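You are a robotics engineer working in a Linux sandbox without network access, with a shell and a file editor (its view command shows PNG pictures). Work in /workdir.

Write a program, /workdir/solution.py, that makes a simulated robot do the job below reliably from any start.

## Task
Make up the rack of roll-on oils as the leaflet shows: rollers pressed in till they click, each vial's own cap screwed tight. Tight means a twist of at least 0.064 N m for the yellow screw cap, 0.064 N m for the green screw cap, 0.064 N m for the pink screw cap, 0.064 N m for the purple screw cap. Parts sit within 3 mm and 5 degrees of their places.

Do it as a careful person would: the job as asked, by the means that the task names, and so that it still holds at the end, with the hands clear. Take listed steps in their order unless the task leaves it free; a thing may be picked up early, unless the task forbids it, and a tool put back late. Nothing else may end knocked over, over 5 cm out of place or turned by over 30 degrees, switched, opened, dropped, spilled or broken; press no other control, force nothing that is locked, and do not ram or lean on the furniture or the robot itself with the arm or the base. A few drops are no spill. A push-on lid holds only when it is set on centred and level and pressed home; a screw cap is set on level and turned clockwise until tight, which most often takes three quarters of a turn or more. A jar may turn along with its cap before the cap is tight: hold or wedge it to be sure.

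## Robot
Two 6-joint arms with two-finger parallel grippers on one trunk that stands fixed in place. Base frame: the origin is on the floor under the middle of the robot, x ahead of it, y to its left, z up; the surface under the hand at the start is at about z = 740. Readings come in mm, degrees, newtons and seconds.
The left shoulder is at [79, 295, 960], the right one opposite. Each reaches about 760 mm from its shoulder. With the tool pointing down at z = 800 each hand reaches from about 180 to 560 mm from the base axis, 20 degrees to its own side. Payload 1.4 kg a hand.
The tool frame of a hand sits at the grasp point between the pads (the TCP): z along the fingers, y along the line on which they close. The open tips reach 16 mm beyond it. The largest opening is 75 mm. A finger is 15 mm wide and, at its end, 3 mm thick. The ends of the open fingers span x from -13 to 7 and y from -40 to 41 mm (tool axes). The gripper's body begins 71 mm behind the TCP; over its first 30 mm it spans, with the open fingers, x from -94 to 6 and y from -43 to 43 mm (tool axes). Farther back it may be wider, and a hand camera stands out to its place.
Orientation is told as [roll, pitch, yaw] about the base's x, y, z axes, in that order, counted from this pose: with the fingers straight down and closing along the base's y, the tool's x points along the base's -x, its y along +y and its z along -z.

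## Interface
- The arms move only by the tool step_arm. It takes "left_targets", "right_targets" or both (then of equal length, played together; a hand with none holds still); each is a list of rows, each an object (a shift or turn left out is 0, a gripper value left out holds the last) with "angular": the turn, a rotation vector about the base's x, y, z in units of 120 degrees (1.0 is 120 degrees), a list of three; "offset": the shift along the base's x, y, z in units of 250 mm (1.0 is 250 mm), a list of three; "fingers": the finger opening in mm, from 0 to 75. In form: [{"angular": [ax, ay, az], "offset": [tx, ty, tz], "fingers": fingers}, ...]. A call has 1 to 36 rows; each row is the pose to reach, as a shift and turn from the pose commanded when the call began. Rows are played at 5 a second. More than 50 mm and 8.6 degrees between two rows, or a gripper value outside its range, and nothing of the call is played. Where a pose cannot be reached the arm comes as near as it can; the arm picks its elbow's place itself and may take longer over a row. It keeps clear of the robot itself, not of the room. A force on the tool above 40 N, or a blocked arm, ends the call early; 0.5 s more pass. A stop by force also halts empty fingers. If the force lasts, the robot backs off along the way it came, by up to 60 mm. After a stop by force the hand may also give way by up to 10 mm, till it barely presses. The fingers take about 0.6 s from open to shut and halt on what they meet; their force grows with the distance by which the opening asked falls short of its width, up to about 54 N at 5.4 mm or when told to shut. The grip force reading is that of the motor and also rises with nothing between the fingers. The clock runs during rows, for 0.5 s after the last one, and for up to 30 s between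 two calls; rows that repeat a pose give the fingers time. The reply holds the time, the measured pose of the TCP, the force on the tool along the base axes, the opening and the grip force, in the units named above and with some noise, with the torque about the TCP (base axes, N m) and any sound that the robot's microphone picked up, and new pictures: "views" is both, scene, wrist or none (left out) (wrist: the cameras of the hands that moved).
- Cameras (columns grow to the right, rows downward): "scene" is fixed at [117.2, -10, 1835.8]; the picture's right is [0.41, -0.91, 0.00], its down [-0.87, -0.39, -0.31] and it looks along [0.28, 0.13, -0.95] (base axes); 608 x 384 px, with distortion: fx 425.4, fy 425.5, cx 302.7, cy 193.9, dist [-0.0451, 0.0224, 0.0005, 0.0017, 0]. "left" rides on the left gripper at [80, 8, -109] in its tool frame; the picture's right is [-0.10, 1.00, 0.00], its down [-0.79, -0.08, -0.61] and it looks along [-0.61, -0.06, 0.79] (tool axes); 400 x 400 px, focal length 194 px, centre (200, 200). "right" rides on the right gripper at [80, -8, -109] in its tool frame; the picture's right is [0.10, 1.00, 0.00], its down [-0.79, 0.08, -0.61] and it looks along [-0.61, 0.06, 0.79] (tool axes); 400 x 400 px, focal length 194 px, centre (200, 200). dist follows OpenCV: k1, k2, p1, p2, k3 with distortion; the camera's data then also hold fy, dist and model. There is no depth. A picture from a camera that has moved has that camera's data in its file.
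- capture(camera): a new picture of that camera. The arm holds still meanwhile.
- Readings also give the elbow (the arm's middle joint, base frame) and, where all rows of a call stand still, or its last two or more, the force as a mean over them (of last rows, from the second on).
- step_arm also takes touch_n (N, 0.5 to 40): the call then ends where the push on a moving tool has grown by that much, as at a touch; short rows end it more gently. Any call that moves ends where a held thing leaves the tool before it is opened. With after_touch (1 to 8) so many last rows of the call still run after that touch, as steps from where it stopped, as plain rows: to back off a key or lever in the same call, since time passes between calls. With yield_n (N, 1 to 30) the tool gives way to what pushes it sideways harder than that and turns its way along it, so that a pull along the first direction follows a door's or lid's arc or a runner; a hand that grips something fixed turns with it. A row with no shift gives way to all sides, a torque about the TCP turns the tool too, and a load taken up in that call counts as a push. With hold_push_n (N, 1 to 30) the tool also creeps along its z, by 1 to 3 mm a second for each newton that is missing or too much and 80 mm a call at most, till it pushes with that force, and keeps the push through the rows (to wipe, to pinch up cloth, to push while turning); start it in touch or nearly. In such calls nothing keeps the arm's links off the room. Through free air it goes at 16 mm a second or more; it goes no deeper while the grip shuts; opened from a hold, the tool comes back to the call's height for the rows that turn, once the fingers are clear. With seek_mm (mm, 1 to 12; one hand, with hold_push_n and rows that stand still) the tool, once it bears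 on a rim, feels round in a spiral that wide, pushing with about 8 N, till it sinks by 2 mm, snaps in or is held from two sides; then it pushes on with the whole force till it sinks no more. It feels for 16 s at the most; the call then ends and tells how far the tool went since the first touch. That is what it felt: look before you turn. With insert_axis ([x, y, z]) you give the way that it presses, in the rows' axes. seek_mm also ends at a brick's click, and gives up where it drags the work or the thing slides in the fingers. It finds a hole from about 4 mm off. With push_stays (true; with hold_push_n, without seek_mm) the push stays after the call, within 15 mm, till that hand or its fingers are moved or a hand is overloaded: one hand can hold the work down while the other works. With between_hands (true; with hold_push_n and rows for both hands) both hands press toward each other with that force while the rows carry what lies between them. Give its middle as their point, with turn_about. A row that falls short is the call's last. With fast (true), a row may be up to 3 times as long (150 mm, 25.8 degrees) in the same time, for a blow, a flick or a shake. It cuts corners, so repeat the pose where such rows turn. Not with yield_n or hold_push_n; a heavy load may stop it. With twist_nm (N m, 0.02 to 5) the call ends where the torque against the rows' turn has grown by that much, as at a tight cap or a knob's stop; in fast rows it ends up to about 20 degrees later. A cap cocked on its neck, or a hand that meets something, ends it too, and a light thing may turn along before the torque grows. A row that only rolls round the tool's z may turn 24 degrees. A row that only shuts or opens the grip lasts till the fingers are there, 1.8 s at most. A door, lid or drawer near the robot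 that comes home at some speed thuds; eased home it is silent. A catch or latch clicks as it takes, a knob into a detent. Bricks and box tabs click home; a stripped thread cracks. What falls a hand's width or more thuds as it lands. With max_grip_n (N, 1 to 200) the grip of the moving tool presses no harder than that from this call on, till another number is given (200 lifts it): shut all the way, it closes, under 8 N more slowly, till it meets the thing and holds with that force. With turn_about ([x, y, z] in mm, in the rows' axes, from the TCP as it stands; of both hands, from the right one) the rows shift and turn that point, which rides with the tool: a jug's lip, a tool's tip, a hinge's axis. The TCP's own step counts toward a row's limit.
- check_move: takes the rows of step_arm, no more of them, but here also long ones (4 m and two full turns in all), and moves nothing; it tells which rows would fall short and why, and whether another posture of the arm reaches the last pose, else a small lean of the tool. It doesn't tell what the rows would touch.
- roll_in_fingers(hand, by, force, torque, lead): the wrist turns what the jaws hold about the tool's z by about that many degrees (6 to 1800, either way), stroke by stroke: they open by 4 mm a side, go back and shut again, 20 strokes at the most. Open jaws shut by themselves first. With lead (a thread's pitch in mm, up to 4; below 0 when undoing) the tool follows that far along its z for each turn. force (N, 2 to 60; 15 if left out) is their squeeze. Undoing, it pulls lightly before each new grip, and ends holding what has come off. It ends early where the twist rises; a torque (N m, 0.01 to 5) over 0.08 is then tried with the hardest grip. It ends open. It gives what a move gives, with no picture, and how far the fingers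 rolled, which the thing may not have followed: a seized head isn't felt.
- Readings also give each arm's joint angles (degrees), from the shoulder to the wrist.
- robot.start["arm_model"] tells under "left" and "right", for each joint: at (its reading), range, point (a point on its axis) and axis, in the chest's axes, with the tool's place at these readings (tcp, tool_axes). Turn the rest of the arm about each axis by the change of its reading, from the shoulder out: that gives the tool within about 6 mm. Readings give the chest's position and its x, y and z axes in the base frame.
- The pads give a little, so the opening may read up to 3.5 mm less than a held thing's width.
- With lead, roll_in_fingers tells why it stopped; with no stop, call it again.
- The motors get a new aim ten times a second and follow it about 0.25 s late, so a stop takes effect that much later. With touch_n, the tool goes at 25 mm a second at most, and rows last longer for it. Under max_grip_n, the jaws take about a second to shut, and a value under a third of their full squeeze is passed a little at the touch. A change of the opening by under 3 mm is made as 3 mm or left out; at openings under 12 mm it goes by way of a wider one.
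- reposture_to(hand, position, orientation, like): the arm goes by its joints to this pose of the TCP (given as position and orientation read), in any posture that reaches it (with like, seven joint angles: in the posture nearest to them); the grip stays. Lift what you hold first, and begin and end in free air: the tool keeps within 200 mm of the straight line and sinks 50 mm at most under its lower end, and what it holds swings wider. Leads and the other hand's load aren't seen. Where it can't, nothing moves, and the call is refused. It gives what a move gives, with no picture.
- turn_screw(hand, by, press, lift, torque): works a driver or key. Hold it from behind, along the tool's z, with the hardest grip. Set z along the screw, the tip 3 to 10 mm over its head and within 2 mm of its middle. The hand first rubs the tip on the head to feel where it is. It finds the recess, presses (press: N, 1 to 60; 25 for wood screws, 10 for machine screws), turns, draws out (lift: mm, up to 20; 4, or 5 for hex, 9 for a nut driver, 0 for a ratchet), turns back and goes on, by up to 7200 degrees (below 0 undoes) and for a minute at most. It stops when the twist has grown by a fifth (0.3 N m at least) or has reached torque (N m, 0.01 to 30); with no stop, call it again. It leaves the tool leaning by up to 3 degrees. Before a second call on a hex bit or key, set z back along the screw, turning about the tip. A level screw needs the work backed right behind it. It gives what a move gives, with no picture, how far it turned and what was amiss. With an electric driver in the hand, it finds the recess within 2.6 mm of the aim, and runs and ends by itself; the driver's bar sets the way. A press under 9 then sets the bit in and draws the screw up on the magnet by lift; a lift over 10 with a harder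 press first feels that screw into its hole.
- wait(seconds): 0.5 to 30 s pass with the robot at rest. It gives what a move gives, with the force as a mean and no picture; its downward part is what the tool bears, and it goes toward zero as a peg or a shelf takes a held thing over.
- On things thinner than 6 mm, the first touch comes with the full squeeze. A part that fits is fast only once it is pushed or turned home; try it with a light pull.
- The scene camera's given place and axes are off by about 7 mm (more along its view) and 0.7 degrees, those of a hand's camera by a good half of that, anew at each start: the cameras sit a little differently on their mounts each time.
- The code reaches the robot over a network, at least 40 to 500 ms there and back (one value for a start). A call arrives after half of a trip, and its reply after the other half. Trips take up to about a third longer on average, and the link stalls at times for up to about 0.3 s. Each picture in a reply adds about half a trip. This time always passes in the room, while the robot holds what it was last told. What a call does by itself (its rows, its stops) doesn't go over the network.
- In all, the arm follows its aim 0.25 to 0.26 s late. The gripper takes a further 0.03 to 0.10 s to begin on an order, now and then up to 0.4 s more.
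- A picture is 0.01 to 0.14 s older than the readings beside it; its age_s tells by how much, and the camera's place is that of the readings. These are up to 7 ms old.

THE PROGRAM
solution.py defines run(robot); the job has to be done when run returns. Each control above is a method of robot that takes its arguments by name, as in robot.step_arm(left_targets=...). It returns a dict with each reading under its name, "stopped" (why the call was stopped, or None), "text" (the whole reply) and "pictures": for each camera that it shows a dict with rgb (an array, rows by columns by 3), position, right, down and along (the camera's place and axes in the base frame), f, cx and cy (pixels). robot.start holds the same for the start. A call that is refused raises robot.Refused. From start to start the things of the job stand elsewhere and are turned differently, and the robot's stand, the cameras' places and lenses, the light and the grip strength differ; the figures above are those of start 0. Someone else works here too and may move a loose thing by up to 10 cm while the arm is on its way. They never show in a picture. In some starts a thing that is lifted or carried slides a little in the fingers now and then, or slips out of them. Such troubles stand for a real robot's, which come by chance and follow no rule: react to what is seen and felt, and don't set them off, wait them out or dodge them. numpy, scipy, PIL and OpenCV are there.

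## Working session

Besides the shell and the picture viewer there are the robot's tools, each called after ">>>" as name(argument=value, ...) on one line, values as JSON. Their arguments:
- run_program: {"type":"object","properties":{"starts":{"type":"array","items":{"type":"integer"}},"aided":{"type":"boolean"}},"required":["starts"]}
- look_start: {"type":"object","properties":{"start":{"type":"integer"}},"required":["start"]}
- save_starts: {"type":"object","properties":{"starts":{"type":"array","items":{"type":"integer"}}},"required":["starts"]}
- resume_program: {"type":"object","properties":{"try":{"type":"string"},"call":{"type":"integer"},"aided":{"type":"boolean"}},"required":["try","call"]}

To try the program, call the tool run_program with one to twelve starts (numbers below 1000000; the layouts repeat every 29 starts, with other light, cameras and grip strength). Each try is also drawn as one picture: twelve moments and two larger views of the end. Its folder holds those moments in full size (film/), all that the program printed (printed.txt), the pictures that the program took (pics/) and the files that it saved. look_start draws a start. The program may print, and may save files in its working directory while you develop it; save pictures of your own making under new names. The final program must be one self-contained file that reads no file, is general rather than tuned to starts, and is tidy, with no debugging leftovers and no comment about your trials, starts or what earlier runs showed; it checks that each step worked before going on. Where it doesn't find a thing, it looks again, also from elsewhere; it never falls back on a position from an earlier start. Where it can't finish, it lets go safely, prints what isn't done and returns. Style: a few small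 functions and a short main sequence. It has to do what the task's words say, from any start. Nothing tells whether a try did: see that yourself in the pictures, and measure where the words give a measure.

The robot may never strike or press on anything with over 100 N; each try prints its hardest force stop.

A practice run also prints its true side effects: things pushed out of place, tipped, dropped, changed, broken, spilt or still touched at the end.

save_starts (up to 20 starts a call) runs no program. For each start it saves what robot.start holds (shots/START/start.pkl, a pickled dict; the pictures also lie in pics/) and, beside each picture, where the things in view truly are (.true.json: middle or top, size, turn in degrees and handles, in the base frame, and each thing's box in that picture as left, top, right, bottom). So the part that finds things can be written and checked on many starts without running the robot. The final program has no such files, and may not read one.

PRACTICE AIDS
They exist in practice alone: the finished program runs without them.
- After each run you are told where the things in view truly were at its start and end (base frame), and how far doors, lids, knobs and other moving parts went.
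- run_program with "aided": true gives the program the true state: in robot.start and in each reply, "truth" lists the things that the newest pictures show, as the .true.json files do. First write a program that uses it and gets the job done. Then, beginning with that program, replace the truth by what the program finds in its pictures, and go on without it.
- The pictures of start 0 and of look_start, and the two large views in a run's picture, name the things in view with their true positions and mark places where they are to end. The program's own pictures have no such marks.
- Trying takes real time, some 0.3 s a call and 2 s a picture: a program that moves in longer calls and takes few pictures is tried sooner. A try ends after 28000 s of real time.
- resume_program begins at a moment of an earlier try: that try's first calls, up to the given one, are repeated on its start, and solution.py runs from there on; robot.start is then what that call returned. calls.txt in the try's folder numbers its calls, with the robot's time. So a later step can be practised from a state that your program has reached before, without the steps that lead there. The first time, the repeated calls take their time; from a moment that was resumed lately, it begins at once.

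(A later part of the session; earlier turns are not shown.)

```bash
cd /workdir/dev/src; cat 68_plan.py 70_job.py
```

```text
# ---------------------------------------------------------------- planning grips

MOVE_COST, SWEEP_STEP = 4.0, 6
WIDTH = {'vial': 29.0, 'roller': 16.8, 'cap': 25.8, 'plate': 25.5}
SPARE = {'vial': 14.0, 'roller': 12.0, 'cap': 13.0, 'plate': 24.5}

# Where the fingers may hold each kind: the height on its axis, how far that lies from their ends and from their
# front, and the cost of that choice.
HOLDS = {'vial': ((50, 13, 8, 0), (44, 9, 8, 1)), 'roller': ((15.5, 4, 8, 0), (14, 3, 5, 2)),
         'cap': ((19, 11, 8, 0), (16, 7, 7, 1)), 'plate': ((14, 7, 8, 0),)}


@dataclass
class Grip:
    """A way to hold a part. A loose grip takes it round its middle, however it lies."""
    hold: np.ndarray
    opening: float
    lean: float
    cost: float
    loose: bool = False

    def frame(self, part):
        """What hold places in the tool's frame."""
        return shift(*part.middle) if self.loose else part.pose


def holding(height, depth, inset, lean):
    return shift(FINGER_FRONT - inset, 0, PAD_END - depth) @ inverse(tool_pose((0, 0, height), 0, lean))


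def grips(kind):
    """The ways to hold a kind: the plate by its middle bridge, the others across their axis."""
    leans = range(0, 46, 5) if kind == 'plate' else (*range(-50, 61, 5), *range(70, 141, 10), *range(-140, -59, 10))
    across = turn(z=90 if kind == 'plate' else 0)
    return [Grip(holding(height, depth, inset, lean) @ across, WIDTH[kind] + SPARE[kind], lean, cost)
            for lean in leans for height, depth, inset, cost in HOLDS[kind]]


def loose_grips(part):
    """The ways to take a part with the fingers' lowest corner: right below its middle, or higher up if it stands."""
    width, stands, ways = WIDTH[part.kind], part.pose[2, 2] > 0.99, []
    opening = width + SPARE[part.kind] if stands else min(np.hypot(width, LENGTH[part.kind]) + 9, 75)
    for lean in (*range(0, 40, 5), *np.arange(40, 61, 1.25)):
        for share, cost in ((0.85, 0), (0.65, 1), (0.45, 3), (0.2, 6)):
            depth = share * width / 2 / (np.cos(np.radians(lean)) + np.sin(np.radians(lean)))
            ways.append(Grip(holding(5.5 * stands, depth, np.clip(depth, 4, 8), lean), opening, lean, cost, True))
    return ways


def tool_costs(room, side, tools, opening, but, slack=0):
    """How awkward each pose of the tool is; infinite where it is out of reach or where the hand meets something."""
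    leeway = np.minimum(*(room.calibration.leeway(side, shift(z=up) @ tools) for up in (0, HOVER)))
    costs = np.where((leeway > 3 - slack) & (tools[:, 2, 2] < -0.4), 8 * (np.maximum(18 - leeway, 0) / 15) ** 2, np.inf)
    tried = np.isfinite(costs)
    ground, things = room.gaps(tools[tried], hand_skin(opening, side), but)
    joints = backward(side, tools[tried])
    costs[tried] += (np.where((ground > -slack) & (things > 2), np.maximum(3 - ground, 0) ** 2 / 6 + 8 * ramp(things, 12, 2) ** 2, np.inf)
                     + (joints[:, 5] / 100) ** 2 + ((joints[:, 4] - 90) / 60) ** 2 + (tools[tried][:, 2, 1] / 0.25) ** 2)
    return costs


def best_tools(room, side, part, frame, ways, but=()):
    """For each way to hold a part in a frame: the best pose of the tool round the frame's axis, and its cost."""
    spins = np.array([turn(z=angle) for angle in ((0, 180) if part.kind == 'plate' else np.arange(0, 360, 7.5))])
    tools = frame @ spins @ inverse(np.array([way.hold for way in ways]))[:, None]
    in_block = ('block',) * int(room.ground(frame[None, :3, 3])[0] == BLOCK_FLOOR_Z)
    costs = tool_costs(room, side, tools.reshape(-1, 4, 4), ways[0].opening, (part, part.kind, *in_block, *but), 3 * ways[0].loose)
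    costs = costs.reshape(len(ways), len(spins))
    return tools[np.arange(len(ways)), costs.argmin(1)], costs.min(1)


def grip_costs(room, part, frame, ways, but=()):
    """The cost of each way to hold a part in a frame, for each arm."""
    return np.array([best_tools(room, side, part, frame, ways, but)[1] + [way.cost / 2 for way in ways] for side in HAND])


def free_spots(room, part, count):
    """Level places within easy reach of both arms that lie well away from other things and from each other."""
    spots = combinations(range(300, 561, 20), range(-240, 241, 20), (BOARD_Z + 10,))
    level = np.ptp([room.ground(spots + LENGTH[part.kind] * 0.8 * way) for way in ring(8)], axis=0) == 0
    merit = np.minimum(room.from_things(spots, (part,)), 90) - 0.15 * np.linalg.norm(spots - (330, 0, 760), axis=1) - 999 * ~level
    chosen = []
    for _ in range(count):
        chosen.append(spots[np.argmax(merit)])
        merit[np.linalg.norm(spots - chosen[-1], axis=1) < 90] = -999
    return np.array(chosen) * (1, 1, 0)


def routes(room, part, goal, but, ways):
    """Places to take a part to, and the whole cost of reaching a goal by way of each place, arm and first grip.

    The last move starts upright. Where that needs it, the part is stood up on a free spot, or first laid down there."""
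    last = np.array([((way.lean - 10) / 11) ** 2 + 2 * way.cost if 0 <= way.lean <= 45 else np.inf for way in ways])
    places, tables = [goal], [grip_costs(room, part, goal, ways, but) + last]
    start = grip_costs(room, part, part.pose, ways)
    for tier in range(1 if part.kind == 'plate' else 3):
        if tier:
            spots = free_spots(room, part, 4 // tier)
            spots = np.concatenate([spots + UP * heading for heading in range(0, 360 if tier == 2 else 1, 45)])
            places += list(resting(room, part.kind, RESTS[part.kind][tier - 1], spots))
            tables += [grip_costs(room, part, pose, ways) for pose in places[len(tables):]]
        links = (np.array([start, *tables[1:]])[:, None] + np.array(tables)) + MOVE_COST
        links[[pose[2, 2] < 0.99 for pose in (part.pose, *places[1:])], 0] = np.inf
        onward = np.r_[0, np.full(len(places) - 1, np.inf)]
        for _ in range(3):
            onward[1:] = (links[1:].min((2, 3)) + onward).min(1)
        total = links[0] + onward[:, None, None]
        if total.min() < MOVE_COST * (tier + 2.2):
            break
    return places, total


def hauls(room, part, ways):
    """Free spots to bring a part to as it lies, and the cost of each spot, arm and loose grip."""
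    spots = free_spots(room, part, 3)
    above = part.middle[2] - room.ground(part.middle[None], WIDTH[part.kind] / 2)[0]
    places = [shift(x, y, z + above) for (x, y, _), z in zip(spots, room.ground(spots))]
    return places, grip_costs(room, part, shift(*part.middle), ways) + np.array([grip_costs(room, part, place, ways) for place in places])


def next_move(room, part, goal, but, failures):
    """The arm, the grip and the place of the first move on the way to a goal. Each failure makes the choice bolder."""
    ways = grips(part.kind)
    places, total = routes(room, part, goal, but, ways)
    if not np.isfinite(total.min()) and part.kind != 'plate':
        ways = loose_grips(part)
        places, total = hauls(room, part, ways)
    if not np.isfinite(total.min()):
        raise Trouble(f'there is no way to grip the {part.name}')
    whim = np.random.default_rng(failures).random(total.shape) * min(max(failures - 1, 0), 4)
    place, side, way = np.unravel_index(np.argmin(total + whim), total.shape)
    return list(HAND)[side], ways[way], places[place]


def best_sweep(room, part, force, but):
    """The arm and the poses of its tool on a long clockwise turn round a part in the rack, fit to bear down with a force."""
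    height, depth, inset, _ = HOLDS[part.kind][0]
    spins, best = np.array([turn(z=angle) for angle in np.arange(270, -270, -SWEEP_STEP)]), (-np.inf, None, None)
    for side in HAND:
        for lean in range(0, 36, 5):
            hold = holding(height, depth, inset, lean)
            tools = shift(*part.pose[:3, 3]) @ spins @ inverse(hold)
            good = np.isfinite(tool_costs(room, side, tools, WIDTH[part.kind] + SPARE[part.kind], (part, *but)))
            good[good] = room.calibration.leeway(side, tools[good]) > 7
            lack = np.zeros(len(tools))
            for k in np.flatnonzero(good):
                aim = bearing_down(room.calibration, side, tools[k], force, hold[:3, 3])
                good[k] = np.minimum(aim - JOINT_LOW, JOINT_HIGH - aim).min() > 3
                lack[k] = max(force - yielding(side, tools[k], hold[:3, 3])[1], 0)
            sixth = np.nan_to_num(backward(side, tools)[:, 5])
            for run in np.split(np.arange(len(good)), np.flatnonzero(np.diff(good) | (np.abs(np.diff(sixth)) > 30)) + 1):
                spare = max(len(run) - 190 // SWEEP_STEP, 0) // 2
                run = run[spare:len(run) - spare]
                merit = len(run) * SWEEP_STEP - 3 * lean - 8 * lack[run].mean()
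                if good[run[0]] and len(run) > 4 and merit > best[0]:
                    best = merit, side, tools[run]
    if best[1] is None:
        raise Trouble(f'there is no way to grip the {part.name} in the rack')
    return best[1:]


# ---------------------------------------------------------------- hands at work

SURVEY = {LEFT: ((340, 440, -30, -15), (500, 440, -90, -15), (500, 260, -120, -15), (500, 150, -25, 25),
                 (500, 80, 90, -15), (500, 200, 90, -15), (500, 380, 120, -15)),
          RIGHT: ((420, -380, -90, -15), (420, -140, -90, -15), (340, -20, 0, 0), (500, -280, 0, 25),
                  (500, -320, 90, -15), (540, -260, 120, -15), (500, -140, 120, -15))}
SURVEY_CHANGES = ((0, 0, 0, 0), (-50, 50, 15, 25), (-50, -50, 15, -25))
SQUEEZE = {'vial': 25, 'roller': 30, 'cap': 20, 'plate': 30}
PECKS = [np.zeros(3), *2.5 * ring(6)[[0, 3, 1, 4, 2, 5]], *4.5 * ring(4)]


@dataclass
class Load:
    """A part in an arm's fingers: its pose in the tool's frame, the tool's pose when it was taken, and the seat that it is in."""
    arm: Arm
    part: Part
    grip: Grip
    hold: np.ndarray
    origin: np.ndarray
    first_sight: np.ndarray = None
    seat: np.ndarray = None


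def in_place(box, pictures):
    """Whether pictures have shown a box's sides and ends where they are thought to be."""
    sides, ends = sum(picture.support[box] for picture in pictures)
    return sides >= 15 and ends >= 5


class Bench:
    """Both arms and what they know of the room."""

    def __init__(self, robot):
        self.calibration = Calibration()
        self.room = Room(self.calibration)
        self.arms = {side: Arm(robot, side, self.calibration) for side in HAND}
        self.refused, self.load, self.failures, self.unsure = robot.Refused, None, 0, True

    # ------------------------------------------------------------ going and looking

    def park(self, arm):
        if np.linalg.norm(forward(arm.side, arm.aim)[0][:3, 3] - PARKED[arm.side][:3, 3]) > 70:
            self.travel(arm, PARKED[arm.side], 75)

    def go(self, arm, pose, fingers=None):
        self.park(self.arms[-arm.side])
        self.travel(arm, pose, fingers)

    def travel(self, arm, pose, fingers):
        """Takes the tool to a pose through free air, over the things on the way."""
        start, end = arm.aim, self.calibration.readings(arm.side, pose)
        skin, but = hand_skin(max(arm.opening, fingers or 0), arm.side), ()
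        if self.load and self.load.arm is arm:
            skin, but = np.concatenate([skin, carry(self.load.hold, self.load.part.skin())]), (self.load.part,)
        best = None
        for lift in (0, 3, 6, 9, 13, 18):
            raised = np.array([0, -lift, 0, 0, 0, 0])
            path = joint_path(arm.side, [start, start + raised, end + raised, end] if lift else [start, end])
            tools = np.array([self.calibration.tool(arm.side, q) for q in [start, *joint_path(arm.side, [start, *path], 10)]])
            gaps = np.minimum(*self.room.gaps(tools, skin, but))
            steps = np.arange(len(gaps))
            shortfall = (np.minimum(22, np.minimum(gaps[0] - 3 + steps, gaps[-1] - 3 + steps[::-1])) - gaps).max()
            if best is None or shortfall < best[0]:
                best = shortfall, path
            if shortfall <= 0:
                break
        arm.play(arm.paced(best[1]) + best[1][-1:], fingers)

    def viewpoint(self, arm, tool):
        """A pose farther off than hovering over a tool's pose, where the open hand has room."""
        views = np.array([shift(z=HOVER + up) @ tool @ shift(z=-back) for up, back in ((70, 0), (45, 35), (25, 45), (25, 0), (0, 0))])
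        gaps = np.minimum(*self.room.gaps(views, hand_skin(75, arm.side)))
        leeway = self.calibration.leeway(arm.side, views)
        return views[np.argmax(np.minimum(gaps, 15) + np.minimum(leeway, 10) - 99 * (leeway < 3))]

    def look(self, arm, box=None):
        """Takes a picture and learns from it; a box that is named is measured anew."""
        for name in self.calibration.boxes - {'board'}:
            self.calibration.loosen(name, (3, 3, 1) if name == box else (0.5, 0.5, 0.2))
        picture = arm.picture()
        picture.support = self.calibration.learn(picture, [*self.calibration.boxes] + ['tool'] * (arm.opening > 70), (9, 4, 2))
        self.room.follow_base()
        return picture

    def close_in(self, arm, at_base, heights, fingers=None):
        """Comes down over a pose that goes with the base, measuring the base on the way. Gives the last picture."""
        pictures = []
        for height in heights:
            self.go(arm, shift(z=height) @ at_base(), fingers)
            pictures.append(self.look(arm, 'base'))
            if not in_place('base', pictures):
                self.go(arm, self.viewpoint(arm, shift(z=height - HOVER) @ at_base()))
                pictures.append(self.look(arm, 'base'))
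            if not in_place('base', pictures):
                raise Trouble('the base is no longer where it was')
        return pictures[-1]

    def tour(self, change):
        """Pictures of the whole table from both hands' cameras."""
        pictures = []
        for side, arm in self.arms.items():
            for x, y, heading, lean in SURVEY[side]:
                pose = tool_pose(np.add((x, y, 930), change[:3]), heading + change[3], lean)
                if self.calibration.leeway(side, pose) > 1:
                    self.go(arm, pose, 75)
                    pictures.append(arm.picture())
            self.calibration.learn(pictures[-1], ['tool'], (14, 8, 4, 2))
        return pictures

    def find_boxes(self, pictures):
        if 'board' not in self.calibration.boxes:
            self.calibration.find_board(pictures)
        for picture in pictures:
            self.calibration.place(picture, 8)
        for name in ('base', 'block') if self.calibration.plate_seated else ('base', 'block', 'plate'):
            self.calibration.set_box(name, search_box(self.calibration, name, pictures)[0])
        for picture in pictures:
            self.calibration.learn(picture, [*self.calibration.boxes, 'tool'], (8, 4, 2))
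        self.room.leaflet = search_leaflet(pictures)

    def review_rack(self, pictures):
        """Sees for each dot whether the part that is next in turn sits there."""
        for colour in COLOURS:
            for kind in SEAT_Z:
                part = next(part for part in (*self.room.over(colour, kind), *self.room.loose(kind)) if part.colour in (colour, 'white'))
                if not part.fast:
                    seat = seat_of(kind, colour)
                    part.seat = seat if shows(part, self.calibration.box('base') @ seat, pictures) > IN_SEAT else None
                    break
        self.room.follow_base()

    def survey(self):
        """Finds all that is not in the rack yet. What is missing is looked for again from elsewhere."""
        room, pictures = self.room, []
        for count in range(len(SURVEY_CHANGES)):
            fresh = self.tour(SURVEY_CHANGES[(count + self.failures // 2) % len(SURVEY_CHANGES)])
            self.find_boxes(fresh)
            if self.calibration.plate_seated:
                self.review_rack(fresh)
            pictures = fresh + pictures[:len(fresh)]
            for part in room.loose():
                part.pose = None
            for part in room.loose():
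                part.pose = search_part(room, part, pictures)
            if all(part.pose is not None for part in room.loose()):
                break
        vials = room.loose('vial')
        shares = [dict(zip(COLOURS, np.zeros(4) if vial.pose is None else band_colours(vial, apart(room, vial, pictures))))
                  for vial in vials]
        order = max(permutations(vial.colour for vial in vials), key=lambda order: sum(map(dict.get, shares, order)))
        for vial, colour in zip(vials, order):
            vial.colour = colour

    def locate(self, part, pictures):
        """Measures a part's pose in close pictures."""
        if part.kind == 'plate':
            if not in_place('plate', pictures[-1:]):
                raise Trouble('the plate is no longer where it was')
            part.pose = self.calibration.box('plate') @ shift(z=BOARD_Z)
            return
        pictures = apart(self.room, part, pictures)
        pose = fit_at_rest(self.room, part, part.middle, pictures)
        if shows(part, pose, pictures[-1:]) < FAIR[part.kind]:
            raise Trouble(f'the {part.name} is no longer where it was')
        part.pose = settle(self.room, part, pose, pictures[-2:])
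        if part.kind == 'vial':
            shares = band_colours(part, pictures)
            if shares.max() > 0.05 + shares[COLOURS.index(part.colour)]:
                raise Trouble(f'the {part.name} has another colour')

    # ------------------------------------------------------------ taking and putting

    def tool_for(self, arm, part, frame, grip, but=()):
        tools, costs = best_tools(self.room, arm.side, part, frame, [grip], but)
        return tools[0] if np.isfinite(costs[0]) else None

    def approach(self, part, seat, but):
        """Plans a part's next move and hovers over it, planning anew if it lies otherwise than thought."""
        pictures = []
        for _ in range(5):
            goal = self.calibration.box('base') @ seat
            side, grip, place = next_move(self.room, part, goal, but, self.failures)
            arm, planned = self.arms[side], part.pose
            tool = self.tool_for(arm, part, grip.frame(part), grip)
            for far in (True, False):
                self.go(arm, self.viewpoint(arm, tool) if far else shift(z=HOVER) @ tool, 75 if far else grip.opening)
                pictures = [*pictures[-4:], self.look(arm, part.kind)]
                self.locate(part, pictures)
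                before, tool = tool, self.tool_for(arm, part, grip.frame(part), grip)
                if tool is None or part.pose[:3, 2] @ planned[:3, 2] < 0.9 or np.linalg.norm((tool - before)[:3, 3]) > 25:
                    break
            else:
                return arm, grip, tool, None if place is goal else place
        raise Trouble(f'it stays unclear how the {part.name} lies')

    def pick(self, arm, part, grip, tool):
        arm.slide(shift(z=HOVER - 5) @ tool)
        if arm.ease(tool) > 3.5:
            raise Trouble(f'the fingers met something on their way to the {part.name}')
        arm.grip(0, SQUEEZE[part.kind], 6)
        low, high = (WIDTH[part.kind] - 6, grip.opening - 6) if grip.loose else (WIDTH[part.kind] - 3.5, WIDTH[part.kind] + 1.5)
        if not low < arm.opening < high:
            raise Trouble(f'the fingers did not close on the {part.name}')
        off = inverse(arm.tool) @ tool
        kept = shift(off[0, 3], 0, off[2, 3]) @ turn(y=turn_between(np.eye(4), off)[1])
        hold = kept @ (inverse(tool) @ part.pose if grip.loose else grip.hold)
        self.load = Load(arm, part, replace(grip, hold=kept @ grip.hold), hold, arm.tool)
        self.calibration.boxes.discard(part.kind)
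        arm.rise(12)
        self.load.first_sight = in_fingers(part, hold, arm.picture())

    def check_load(self, picture):
        """Makes sure that the load sits in the fingers as it did."""
        load = self.load
        slide, tilt = np.abs(in_fingers(load.part, load.hold, picture) - load.first_sight)
        if load.arm.opening < WIDTH[load.part.kind] - 6 or slide > 99 or tilt > 99:
            raise Trouble(f'the {load.part.name} has slid in the fingers')

    def release(self):
        arm, part = self.load.arm, self.load.part
        part.pose, part.seat, self.load = arm.tool @ self.load.hold, self.load.seat, None
        arm.grip(arm.opening + min(SPARE[part.kind], 13))
        arm.rise()

    def confirm(self, arm, part):
        """Looks whether a part that was left in the rack is there."""
        pictures = [self.look(arm, 'base')]
        if shows(part, part.pose, pictures) < IN_SEAT:
            raise Trouble(f'the {part.name} is not in its place')

    def put_down(self, tool):
        arm = self.load.arm
        self.go(arm, shift(z=HOVER) @ tool)
        arm.ease(shift(z=-1) @ tool)
        self.release()

    def fetch(self, part, seat, but):
        """Takes a part up in a grip that suits its seat, after standing it up or bringing it nearer if need be."""
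        for _ in range(7):
            arm, grip, tool, place = self.approach(part, seat, but)
            self.pick(arm, part, grip, tool)
            if place is None:
                return arm
            self.put_down(best_tools(self.room, arm.side, part, place, [self.load.grip])[0][0])
        raise Trouble(f'the {part.name} does not stand up')

    def hover(self, seat, but, entry):
        """Brings the load over its seat, measuring where the base is. Gives the tool's pose at the seat."""
        arm, part = self.load.arm, self.load.part

        def at_seat():
            return best_tools(self.room, arm.side, part, self.calibration.box('base') @ seat, [self.load.grip], but)[0][0]

        self.check_load(self.close_in(arm, at_seat, (entry + 35, entry + 6)))
        return at_seat()

    def lower_in(self, seat, but, entry, depth, limit):
        """Lowers the load from above the rim, here and there round about, till it sinks in. Gives the tool's pose at the seat."""
        arm, tool = self.load.arm, self.hover(seat, but, entry)
        for peck in PECKS:
            arm.ease(shift(*peck + UP * entry) @ tool, 4)
            if arm.ease(shift(*peck + UP * depth) @ tool, 2) < limit:
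                self.load.seat = seat
                return shift(*peck) @ tool
            arm.slide(shift(*peck + UP * entry) @ tool, 4)
        raise Trouble(f'the {self.load.part.name} does not go in')

    def take_hold(self, part, force, but):
        """Sets the open fingers round a part in the rack. Gives the arm and the poses of a clockwise turn."""
        side, sweep = best_sweep(self.room, part, force, but)
        arm, planned = self.arms[side], part.pose
        self.close_in(arm, lambda: shift(*(part.pose - planned)[:3, 3]) @ sweep[0], (HOVER, 22), WIDTH[part.kind] + SPARE[part.kind])
        sweep = shift(*(part.pose - planned)[:3, 3]) @ sweep
        if arm.ease(sweep[0], 4) > 4:
            raise Trouble(f'the fingers met something on their way to the {part.name}')
        return arm, sweep

    def let_go(self):
        """After trouble: eases off, leaves a load in its seat or puts it back where it was taken, and lifts the hands clear."""
        for arm in self.arms.values():
            with suppress(Trouble):
                arm.play(list(np.linspace(arm.aim, arm.q, 5)))
            mine = self.load is not None and self.load.arm is arm
            if mine and (self.load.seat is not None or arm.opening < 8):
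                self.load.part.seat, self.load, mine = self.load.seat, None, False
            with suppress(Trouble):
                if not mine:
                    arm.grip(max(arm.opening, 20) + 12)
                if arm.tool[2, 3] < 900:
                    arm.rise()
            arm.reposture(forward(arm.side, arm.q)[0])
        if self.load:
            self.put_down(self.load.origin)

    def retire(self):
        """Brings both hands clear and empty."""
        for _ in range(3):
            with suppress(Trouble, self.refused):
                if self.unsure:
                    self.let_go()
                self.unsure = True
                for arm in self.arms.values():
                    self.park(arm)
                return
```

```bash
cd /workdir/dev/src; cat 80_steps.py; cat ../trace.py ../build.py
```

```text
# ---------------------------------------------------------------- the steps of the leaflet

THREAD_TURN, THREAD_PITCH, TIGHT_LAG = 540, 3.0, 0.75
TRIES = 7


def choose(room, kind, colour):
    """The loose part for a colour's place; of the rollers, the one nearest to the robot."""
    found = [part for part in room.loose(kind) if part.pose is not None and part.colour in (colour, 'white')]
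    if not found:
        raise Trouble(f'no {kind} for the {colour} place is in sight')
    return min(found, key=lambda part: part.middle[0])


def corner_first(plate, corner):
    """The plate's poses on its way in: one corner dips into the base and finds its walls, then the rest follows."""
    x, y = corner
    tilt = about((x * BOXES['plate'][0], y * BOXES['plate'][1], 0), turn(x=-8 * y) @ turn(y=1.3 * x))
    return np.array([plate @ shift(over * x, over * y, z) @ (tilt if tilted else np.eye(4)) for over, z, tilted in
                     ((-4.5, 14, True), (-4.5, 2, True), (4, 2, True), (4, -1, False), (1.5, -3, False))])


def seat_plate(bench):
    calibration, seat = bench.calibration, shift(z=LEDGE_Z)
    arm = bench.fetch(Part('plate', 'plate', calibration.box('plate') @ shift(z=BOARD_Z)), seat, ('base',))
    hold, corners = bench.load.hold, [(1, 1), (-1, 1), (1, -1), (-1, -1)]
    for count in range(4):
        tool = bench.hover(seat, ('base',), 22)
        ways = [corner_first(tool @ hold, corner) @ inverse(hold) for corner in corners]
        costs = np.array([tool_costs(bench.room, arm.side, way, arm.opening, ('base',)).max() for way in ways])
        way = ways[np.argsort(costs)[count % max(np.isfinite(costs).sum(), 1)]]
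        arm.ease(way[0])
        arm.play(shaken(arm.through(way[1:], 1.5, 1.5)))
        if arm.tool[2, 3] - tool[2, 3] < 2.5:
            calibration.plate_seated = True
            return bench.release()
        arm.slide(shift(z=25) @ arm.tool, 4)
    raise Trouble('the plate does not drop into the base')


def rack_vial(bench, colour):
    if not bench.room.over(colour):
        vial, seat = choose(bench.room, 'vial', colour), seat_of('vial', colour)
        arm = bench.fetch(vial, seat, ('base',))
        if arm.ease(shift(z=-1) @ bench.lower_in(seat, ('base',), 35, 18, 6), 3) > 6:
            bench.load.seat = None
            raise Trouble(f'the {vial.name} does not reach the floor of the base')
        bench.release()
        bench.confirm(arm, vial)
    bench.room.over(colour)[0].fast = True


def press_home(arm, roller, tool):
    """Presses on the roller in the fingers, ever harder, till it clicks."""
    point, arm.heard = carry(inverse(tool), roller.pose[:3, 3]), ''
    for force in (8, 15, 21, 26):
        clicked = roller.fast
        try:
            arm.press(shift(z=-1) @ tool, force, point)
        finally:
            roller.fast = 'snap' in arm.heard or 'click' in arm.heard
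        if clicked:
            break
    arm.press(tool, 1, point, 6)


def fit_roller(bench, colour):
    seat, vial = seat_of('roller', colour), bench.room.over(colour, 'vial')
    if not bench.room.over(colour, 'roller'):
        roller = choose(bench.room, 'roller', colour)
        arm = bench.fetch(roller, seat, vial)
        tool = bench.lower_in(seat, vial, 12, 0, 6.3)
        roller.pose = tool @ bench.load.hold
        press_home(arm, roller, tool)
        if not roller.fast and arm.tool[2, 3] - tool[2, 3] > 5:
            bench.load.seat = None
            raise Trouble(f'the roller does not go into the {colour} vial')
        bench.release()
        bench.confirm(arm, roller)
    roller, = bench.room.over(colour, 'roller')
    if not roller.fast:
        arm, sweep = bench.take_hold(roller, 26, vial)
        arm.ease(shift(z=3.5) @ sweep[0], 2)
        arm.grip(0, 35, 6)
        press_home(arm, roller, shift(z=1) @ sweep[0])
        arm.grip(WIDTH['roller'] + SPARE['roller'])
        arm.rise()
    if not roller.fast:
        raise Trouble(f'the roller does not click into the {colour} vial')


def stroke(arm, cap, sweep, force):
    """Grips the cap, bears down so that the vial stays put, and turns. Tells by how much the tool trailed its aim."""
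    point, lags = carry(inverse(sweep[0]), cap.pose[:3, 3]), []
    arm.grip(0, 50, 6)
    if abs(arm.opening - WIDTH['cap'] + 1) > 3.5:
        raise Trouble(f'the fingers did not close on the {cap.name}')
    arm.press(sweep[0], force, point, 6)
    tools = [shift(z=-THREAD_PITCH * k * SWEEP_STEP / 360) @ tool for k, tool in enumerate(sweep)]
    for part in np.array_split(tools[1:], 3):
        arm.play(shaken([bearing_down(arm.calibration, arm.side, tool, force, point) for tool in part], 0.3, 2))
        lags.append(turn_between(part[-1], arm.tool)[2])
    arm.press(tools[-1], 0, point, 6)
    arm.grip(WIDTH['cap'] + SPARE['cap'])
    return np.array(lags)


def screw_cap(bench, colour):
    seat, below = seat_of('cap', colour), bench.room.over(colour)
    if not bench.room.over(colour, 'cap'):
        cap = choose(bench.room, 'cap', colour)
        arm = bench.fetch(cap, seat, below)
        bench.lower_in(seat, below, 25, -1.5, 4.7)
        bench.release()
        bench.confirm(arm, cap)
    cap, = bench.room.over(colour, 'cap')
    arm, sweep = bench.take_hold(cap, 28, below)
    angle = SWEEP_STEP * (len(sweep) - 1)
    for turned in range(0, 2 * THREAD_TURN + 200, angle):
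        sunk = shift(z=-THREAD_PITCH * min(turned, THREAD_TURN) / 360) @ sweep
        if turned:
            arm.play(arm.through(sunk[::-1], 20, 7))
            arm.ease(sunk[0])
        lags = stroke(arm, cap, sunk, 28 if turned + angle > THREAD_TURN else 17)
        if turned + angle >= THREAD_TURN + 120 and lags.mean() > TIGHT_LAG:
            break
    else:
        raise Trouble(f'the {cap.name} does not get tight')
    arm.rise()
    bench.confirm(arm, cap)
    cap.fast = True


def persist(bench, step, *details):
    """Does a step; after trouble it lets go, looks the table over and tries again. Tells whether it is done."""
    for bench.failures in range(TRIES):
        try:
            if bench.unsure:
                bench.let_go()
                bench.survey()
            bench.unsure = False
            step(bench, *details)
            return True
        except (Trouble, bench.refused) as trouble:
            print(f'Trouble: {trouble}.')
            bench.unsure = True
    return False


def run(robot):
    bench = Bench(robot)
    colours = COLOURS if persist(bench, seat_plate) else ()
    undone = [] if colours else ['the plate is not in the base, and the rack is empty']
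    for step, lack in ((rack_vial, 'is not in the rack'), (fit_roller, 'has no roller clicked in'), (screw_cap, 'is not capped tight')):
        done = [colour for colour in colours if persist(bench, step, colour)]
        undone += [f'the {colour} vial {lack}' for colour in colours if colour not in done]
        colours = done
    bench.retire()
    print('Not done: ' + '; '.join(undone) + '.' if undone else 'The rack is made up.')
def wrap(owner,name):
    def deco(after):
        old=owner[name] if isinstance(owner,dict) else getattr(owner,name)
        def new(*a,**k): return after(old,*a,**k)
        new.__name__=name
        owner.__setitem__(name,new) if isinstance(owner,dict) else setattr(owner,name,new)
    return deco
G=globals();KEY={'roller':'roller insert','plate':'plate','vial':'vial','cap':'cap'}
def tilt_of(pose): return round(np.degrees(np.arccos(np.clip(pose[2,2],-1,1))))
def true_near(b,kind,at):
    T=truth_of(SPY.truth,KEY.get(kind,kind))
    if not T or getattr(b,'W',None) is None: return None,None
    t=min(T,key=lambda t:np.linalg.norm(carry(b.W,t['centre'])-at));return t,carry(b.W,t['centre'])
def versus(b,part):
    t,c=true_near(b,part.kind,part.middle)
    return f"{part.name} {part.middle.round()} T{tilt_of(part.pose)}"+('' if t is None else f" | true T{t['tilt']} err {part.middle-c}"+('' if t['name'].startswith(part.colour) or part.kind in('roller','plate') else ' '+t['name']))
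@wrap(Arm,'picture')
def _(f,arm):
    p=f(arm);p.call=SPY.n;p.truth=SPY.truth;SPY.note('pic',side=arm.side,q=arm.q,opening=arm.opening,cast=p.cast,tool=p.tool,camera=p.camera);return p
@wrap(Bench,'look')
def _(f,b,arm,box=None):
    p=f(b,arm,box);L=b.load
    SPY.notes[-1].update(tool=p.tool,camera=p.camera,boxes={k:b.calibration.box(k) for k in b.calibration.boxes},parts=[(q.kind,q.colour,q.pose,q.seat) for q in b.room.parts],load=L and (L.part.kind,L.part.colour,L.hold),W=getattr(b,'W',None),leaflet=b.room.leaflet,support=p.support)
    if box=='base':
        t,c=true_near(b,'bamboo',np.zeros(3));say('  look base',p.support['base'],'' if t is None else f"err {b.calibration.box('base')[:2,3]-c[:2]}")
    b.lastpic=[p]
    return p
@wrap(Bench,'confirm')
def _(f,b,arm,q):
    try: f(b,arm,q)
    finally:
        P=b.lastpic;zs=np.arange(-8,6,.5);z=zs[np.argmax(agreement(q,np.array([shift(z=z)@q.pose for z in zs]),P,1)[0])]
        say('  seated',versus(b,q),f'q {shows(q,q.pose,P):.2f} z {z}',(100*band_colours(q,P)).round() if q.kind=='vial' else '')
@wrap(Bench,'tour')
def _(f,b,ch):
    P=f(b,ch);b.seen={t['name']+str(t['centre']):t for p in P for t in p.truth};return P
@wrap(Bench,'survey')
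def _(f,b):
    f(b);SPY.truth=list(b.seen.values());T=truth_of(SPY.truth,'board')
    if T and getattr(b,'W',None) is None:
        B=b.calibration.box('board');W=B@inverse(shift(*T[0]['centre'][:2])@turn(z=T[0]['yaw']+(180 if B[1,0]>0 else 0)));b.W=W
        pairs=[(q.middle[:2],true_near(b,q.kind,q.middle)[0]['centre'][:2]) for q in b.room.parts if q.pose is not None and np.linalg.norm(true_near(b,q.kind,q.middle)[1]-q.middle)<6]
        A,Bq=np.array(pairs,float).transpose(1,0,2);a,c=A-A.mean(0),Bq-Bq.mean(0);ang=np.degrees(np.arctan2((c[:,0]*a[:,1]-c[:,1]*a[:,0]).sum(),(a*c).sum()));b.W=shift(*A.mean(0))@turn(z=ang)@shift(*-Bq.mean(0))
    say('SURVEY',{k:b.calibration.state[b.calibration.index[k]].round().tolist() for k in b.calibration.boxes})
    if b.calibration.plate_seated: say('  rack',[' '.join(q.kind+'!'*q.fast for q in b.room.over(c)) for c in COLOURS])
    for q in b.room.loose():
        t,c=(None,None) if q.pose is None else true_near(b,q.kind,q.middle)
        if q.pose is None: say('  missing',q.name)
        elif t is not None and (np.linalg.norm(c-q.middle)>3 or abs(t['tilt']-tilt_of(q.pose))>8 or q.kind!='roller' and not t['name'].startswith(q.colour)): say('  odd',versus(b,q))
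@wrap(G,'next_move')
def _(f,room,part,goal,but,n):
    side,g,pl=f(room,part,goal,but,n);say('plan',part.name,HAND[side],'lean',g.lean,'cost',g.cost,'loose'*g.loose,'-> goal' if pl is goal else f'-> {pl[:3,3].round()} T{tilt_of(pl)}');return side,g,pl
@wrap(G,'shows')
def _(f,*a):
    R=f(*a);G['LASTFIT']=f'q {R:.2f}';return R
@wrap(Bench,'locate')
def _(f,b,part,P):
    try: f(b,part,P)
    finally: say('  locate',versus(b,part),P[-1].support['plate'] if part.kind=='plate' else LASTFIT)
@wrap(Arm,'ease')
def _(f,arm,pose,*a,**k):
    r=f(arm,pose,*a,**k);say('    ease',pose[:3,3],'off',arm.tool[:3,3]-pose[:3,3],turn_between(pose,arm.tool));return r
def held(b):
    L=b.load;q=replace(L.part,pose=L.arm.tool@L.hold);t,c=true_near(b,q.kind,q.middle)
    return '' if t is None else f"true-est in tool {(c-q.middle)@L.arm.tool[:3,:3]} T{t['tilt']}/{tilt_of(q.pose)}"
@wrap(Bench,'pick')
def _(f,b,arm,part,*a):
    try: f(b,arm,part,*a)
    finally: say('  pick opening',arm.opening,*([held(b),'sight',b.load.first_sight] if b.load else []))
    SPY.notes[-1].update(load=(part.kind,part.colour,b.load.hold),W=getattr(b,'W',None))
@wrap(Bench,'check_load')
def _(f,b,p):
    say('  load',b.load.arm.opening,held(b),'sight',in_fingers(b.load.part,b.load.hold,p));f(b,p)
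@wrap(Bench,'hover')
def _(f,b,seat,*a):
    tool=f(b,seat,*a);L=b.load;now=L.arm.tool@L.hold;mid=carry(now,UP*LENGTH[L.part.kind]/2);t,c=true_near(b,L.part.kind,mid);goal=(tool@L.hold)[:3,3]
    if t is not None:
        if L.part.kind in('roller','cap'): u,d=true_near(b,'vial',goal)
        else:
            u,d=true_near(b,'bamboo',goal)
            if u is not None: d=d+goal-b.calibration.box('base')[:3,3]
        if u is not None: say('  AIM ERROR',L.part.kind,((c-mid)-(d-goal))[:2],'z',round((c-mid)[2],1),'target',(d-goal)[:2])
    return tool
@wrap(Bench,'release')
def _(f,b):
    say('  release',b.load.part.name,(b.load.arm.tool@b.load.hold)[:3,3]);f(b)
@wrap(Arm,'press')
def _(f,arm,pose,force,*a):
    f(arm,pose,force,*a)
    if force>1: say('    press',force,'off',arm.tool[:3,3]-pose[:3,3],'F',np.array(arm.reply[arm.name+'_ft_force']))
@wrap(G,'stroke')
def _(f,arm,cap,sweep,force):
    n=len(SPY.log);G['ZS']=[];r=f(arm,cap,sweep,force);E=[e['o'] for e in SPY.log[n:]]
    say('  stroke',arm.name,'lean',tilt_of(sweep[0]@FINGERS_DOWN),6*len(sweep)-6,force,'lag',r.round(2).tolist(),'T',[o[arm.name+'_wrist_torque'][2] for o in E[2:-2]],'F',[o[arm.name+'_ft_force'][2] for o in E[2:-2]],'o',E[1][arm.name+'_grip_width'],'z',np.array(ZS[1:-2])-sweep[0][2,3]);return r
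ZS=[]
@wrap(Arm,'play')
def _(f,arm,*a,**k):
    f(arm,*a,**k);ZS.append(arm.tool[2,3])
@wrap(G,'persist')
def _(f,b,step,*d):
    if getattr(b,'done',None) is None: b.done=[]
    if (step.__name__,d) in b.done: return True
    b.lastpic=None;say('STEP',step.__name__,*d);checkpoint(step.__name__+''.join(d),b)
    r=f(b,step,*d);SPY.save();b.done.append((step.__name__,d))
    if len(b.done)>=STOP_AFTER: raise SystemExit
    return r
TROUBLES=[];say_out=print
def print(*a,**k):
    say_out(*a,**k)
    if not k and str(a[0]).startswith('Trouble'):
        say('TROUBLE',a[0][9:]);TROUBLES.append(1);SPY.save()
        if len(TROUBLES)>=MAX_TROUBLES or SPY.t>MAX_T: raise SystemExit
RESUME=None;STOP_AFTER=99;MAX_TROUBLES=5;MAX_T=2000
@wrap(G,'run')
def _(f,robot):
    G['SPY']=Spy(robot)
    if RESUME: b=restore(RESUME);G['Bench']=lambda r:b
    try: f(SPY)
    except SystemExit: pass
    except Exception: traceback.print_exc()
    finally: SPY.save();print('calls',SPY.n,'t',round(SPY.t),'cpu',round(time.process_time()),'MB',resource.getrusage(0).ru_maxrss//1024)
import sys,glob,os
src=''.join(open(f).read() for f in sorted(glob.glob('/workdir/dev/src/[0-9]*.py')))
open('/workdir/dev/lib.py','w').write(src)
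if len(sys.argv)>1:
    extra='' if sys.argv[1]=='final' else ''.join('\n\n'+open('/workdir/dev/'+f).read() for f in ['devhooks.py']+sys.argv[1:])
    head='' if sys.argv[1]=='final' else "import os\nos.environ['OMP_NUM_THREADS']=os.environ['OPENBLAS_NUM_THREADS']='1'\n"
    open('/workdir/solution.py','w').write(head+src.rstrip()+'\n'+extra)
```

```bash
cd /workdir/dev; cat rp.py cv.py cv2_.py tr.py devhooks.py; ls ../runs | tail -20; nproc; free -g
```

```text
from off import *
import glob
class Run:
    def __init__(s,name):
        s.dir=glob.glob(f'/workdir/runs/{name}*')[0];D=pickle.load(open(s.dir+'/log.pkl','rb'));s.log,s.first=D['log'],D['first'];s.N={n['call']:n for n in D['notes']}
        F=sorted(glob.glob(s.dir+'/pics/*.png'),key=lambda f:int(os.path.basename(f).split('_')[0]));F=[f for f in F if not os.path.basename(f).startswith('000')];s.F=dict(zip(sorted(s.N)[::-1],F[::-1]))
    def o(s,call): return s.log[call-s.first]['o']
    def truth(s,call): return s.o(call).get('truth') or []
    def pic(s,call):
        n=s.N[call];f=[s.F[call]]
        p=Picture(n['side'],cv2.imread(f[0])[...,::-1].copy(),n['q'],n['opening'],n['cast']);p.place(n['tool'],n['camera']);p.n=n;p.call=call;return p
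    def room(s,call):
        n=s.N[call];c=Calibration()
        for k,B in n['boxes'].items(): c.set_box(k,(*B[:2,3],np.degrees(np.arctan2(B[1,0],B[0,0]))))
        c.plate_seated='plate' not in n['boxes'];r=Room(c);r.leaflet=n['leaflet'];r.parts=[Part(*p) for p in n['parts']];return r
def sheet(ims,cols,out='../view/a.png'):
    while len(ims)%cols: ims.append(ims[0]*0)
    cv2.imwrite(out,np.vstack([np.hstack(ims[k:k+cols]) for k in range(0,len(ims),cols)]))
def label(im,t): im=np.ascontiguousarray(im);cv2.putText(im,t,(3,14),0,.45,(0,255,255),1,cv2.LINE_AA);return im
def bench_of(path):
    class U(pickle.Unpickler):
        def persistent_load(s,k): return None if k in('robot','refused') else getattr(lib,k[6:])
    return U(open(path,'rb')).load()
if __name__=='__main__':
    ims=[];layers=sys.argv[1].split(',')
    for a in sys.argv[2:]:
        if '_' in a: R=Run(a);continue
        p=R.pic(int(a));ims.append(label(p.rgb[...,::-1],f'{a} {p.cast.round(2)}'))
        if layers!=['-']: ims.append((np.dstack([p.layers[k] for k in (layers*3)[:3]])*255).astype('u1'))
    sheet(ims,4)
from rp import *
# cv.py RUN call.. : crops round the part nearest to the fingers, with the true place marked and the layer that locate sees
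ims=[]
for a in sys.argv[1:]:
    if '_' in a: R=Run(a);continue
    c=int(a);p=R.pic(c);room=R.room(c);line=[l for l in open(R.dir+'/trace.txt') if int(l.split()[0])==c and 'locate' in l][0]
    at=np.array(line.split('[')[1].split(']')[0].split(),float);part=min([q for q in room.parts if q.pose is not None],key=lambda q:np.linalg.norm(q.middle-at))
    Q=apart(room,part,[p])[0];im,M=cropat(p,at,50,200);L=p.layers['oil' if part.kind=='vial' else part.colour]
    T=[t for t in R.truth(c) if np.linalg.norm(carry(p.n['W'],t['centre'])-at)<40 and t['size'][0]<40]
    for t in T: cv2.circle(im,tuple((project(p.camera,carry(p.n['W'],t['centre']))@M[:,:2].T+M[:,2]).round().astype(int)),2,(0,0,255),-1)
    ims.append(np.hstack([label(cv2.resize(p.rgb[...,::-1],(200,200),interpolation=cv2.INTER_AREA),f'{R.dir.split("start")[1]}:{c}'),im,outline(layerim(p,L*(.3+.55*Q.free)+.15*Q.free,M,200),M,p,part.kind,part.pose)]))
sheet(ims,3 if len(ims)>4 else 2)
from rp import *
# crops of locate pictures with the fitted pose after the locate (next note's parts)
ims=[];S=150
for a in sys.argv[1:]:
    if '_' in a: R=Run(a);continue
    c=int(a);p=R.pic(c);nxt=min(k for k in R.N if k>c and 'parts' in R.N[k]);room=R.room(nxt);line=[l for l in open(R.dir+'/trace.txt') if int(l.split()[0])==c and 'locate' in l][0]
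    at=np.array(line.split('[')[1].split(']')[0].split(),float);part=min([q for q in R.room(c).parts if q.pose is not None],key=lambda q:np.linalg.norm(q.middle-at))
    im,M=cropat(p,at,28,S);im=np.clip(im*1.5,0,255).astype('u1');q=min([q for q in room.parts if q.pose is not None],key=lambda q:np.linalg.norm(q.middle-at))
    if np.linalg.norm(q.middle-at)<2: cv2.circle(im,tuple((project(p.camera,q.pose[:3,3])@M[:,:2].T+M[:,2]).round().astype(int)),3,(0,0,255),-1)
    ims.append(label(im,f'{R.dir.split("start")[1]}:{c}'))
sheet(ims,10)
import sys,glob
# tr.py RUN [n] : lines before each trouble ; tr.py RUN a b : call range
d=glob.glob(f'/workdir/runs/{sys.argv[1]}')[0];L=[l.rstrip()[:175] for l in open(d+'/trace.txt')]
if len(sys.argv)>3:
    for l in L:
        if int(sys.argv[2])<=int(l.split()[0])<=int(sys.argv[3]) and (len(sys.argv)>4 or '   ease' not in l): print(l[:4]+l[10:])
else:
    n=int(sys.argv[2]) if len(sys.argv)>2 else 4;keep=set()
    for k,l in enumerate(L):
        if 'TROUBLE' in l: keep|=set(range(k-n,k+1))
        if ' odd ' in l or 'missing' in l or '!!' in l and 'snap' not in l: keep.add(k)
    for k in sorted(keep): print(L[k][:4]+L[k][10:])
import pickle, time, traceback, io, os, resource
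np.set_printoptions(precision=1, suppress=True, linewidth=200)
class Spy:
    def __init__(s, robot):
        s.r = robot; s.start = robot.start; s.Refused = robot.Refused; s.log = [dict(name='start', args={}, o=s.slim(robot.start))]; s.notes=[]; s.truth=[]; s.t=0; s.first=0
    def slim(s,o): return {k:v for k,v in o.items() if k not in('pictures','text','arm_model')}
    def __getattr__(s, name):
        if name.startswith('__'): raise AttributeError(name)
        def call(**k):
            o = getattr(s.r, name)(**k); s.log.append(dict(name=name, args={a:b for a,b in k.items() if 'targets' not in a}, o=s.slim(o)))
            if name=='capture': s.truth=o.get('truth') or []
            s.t=o.get('time_s',s.t)
            if o.get('heard') or o.get('stopped'): say('   !!',o.get('heard'),o.get('stopped'))
            return o
        return call
    @property
    def n(s): return s.first+len(s.log)-1
    def note(s, tag, **k): s.notes.append(dict(tag=tag, call=s.n, **k))
    def save(s): pickle.dump(dict(log=s.log, notes=s.notes, first=s.first), open('log.pkl', 'wb'))
SPY=None
def say(*a):
    with open('trace.txt','a') as f: print(f'{SPY.n:4d} {SPY.t:5.0f}',*a,file=f)
def truth_of(things,name): return [t for t in things if name in t['name']]
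def checkpoint(name,obj):
    class Q(pickle.Pickler):
        def persistent_id(s,o):
            if o is SPY: return 'robot'
            if o is SPY.Refused: return 'refused'
            if isinstance(o,type) and globals().get(o.__name__) is o: return 'class '+o.__name__
    for a in obj.arms.values(): a.reply={k:v for k,v in a.reply.items() if k!='pictures'}
    with open(f'cp_{SPY.n}_{name}.pkl','wb') as f: Q(f).dump(obj)
def restore(path):
    class U(pickle.Unpickler):
        def persistent_load(s,k): return SPY if k=='robot' else SPY.Refused if k=='refused' else globals()[k[6:]]
    SPY.first=int(os.path.basename(path).split('_')[1])
    return U(open(path,'rb')).load()
016_start28
017_start28
018_start28
019_start28
020_start28
021_start0
021_start22
021_start28
022_start0
023_start0
024_start0
024_start1
024_start2
024_start22
024_start24
024_start27
024_start3
024_start4
024_start5
024_start7
2
               total        used        free      shared  buff/cache   available
Mem:               3           0           3           0           0           3
Swap:              0           0           0
```

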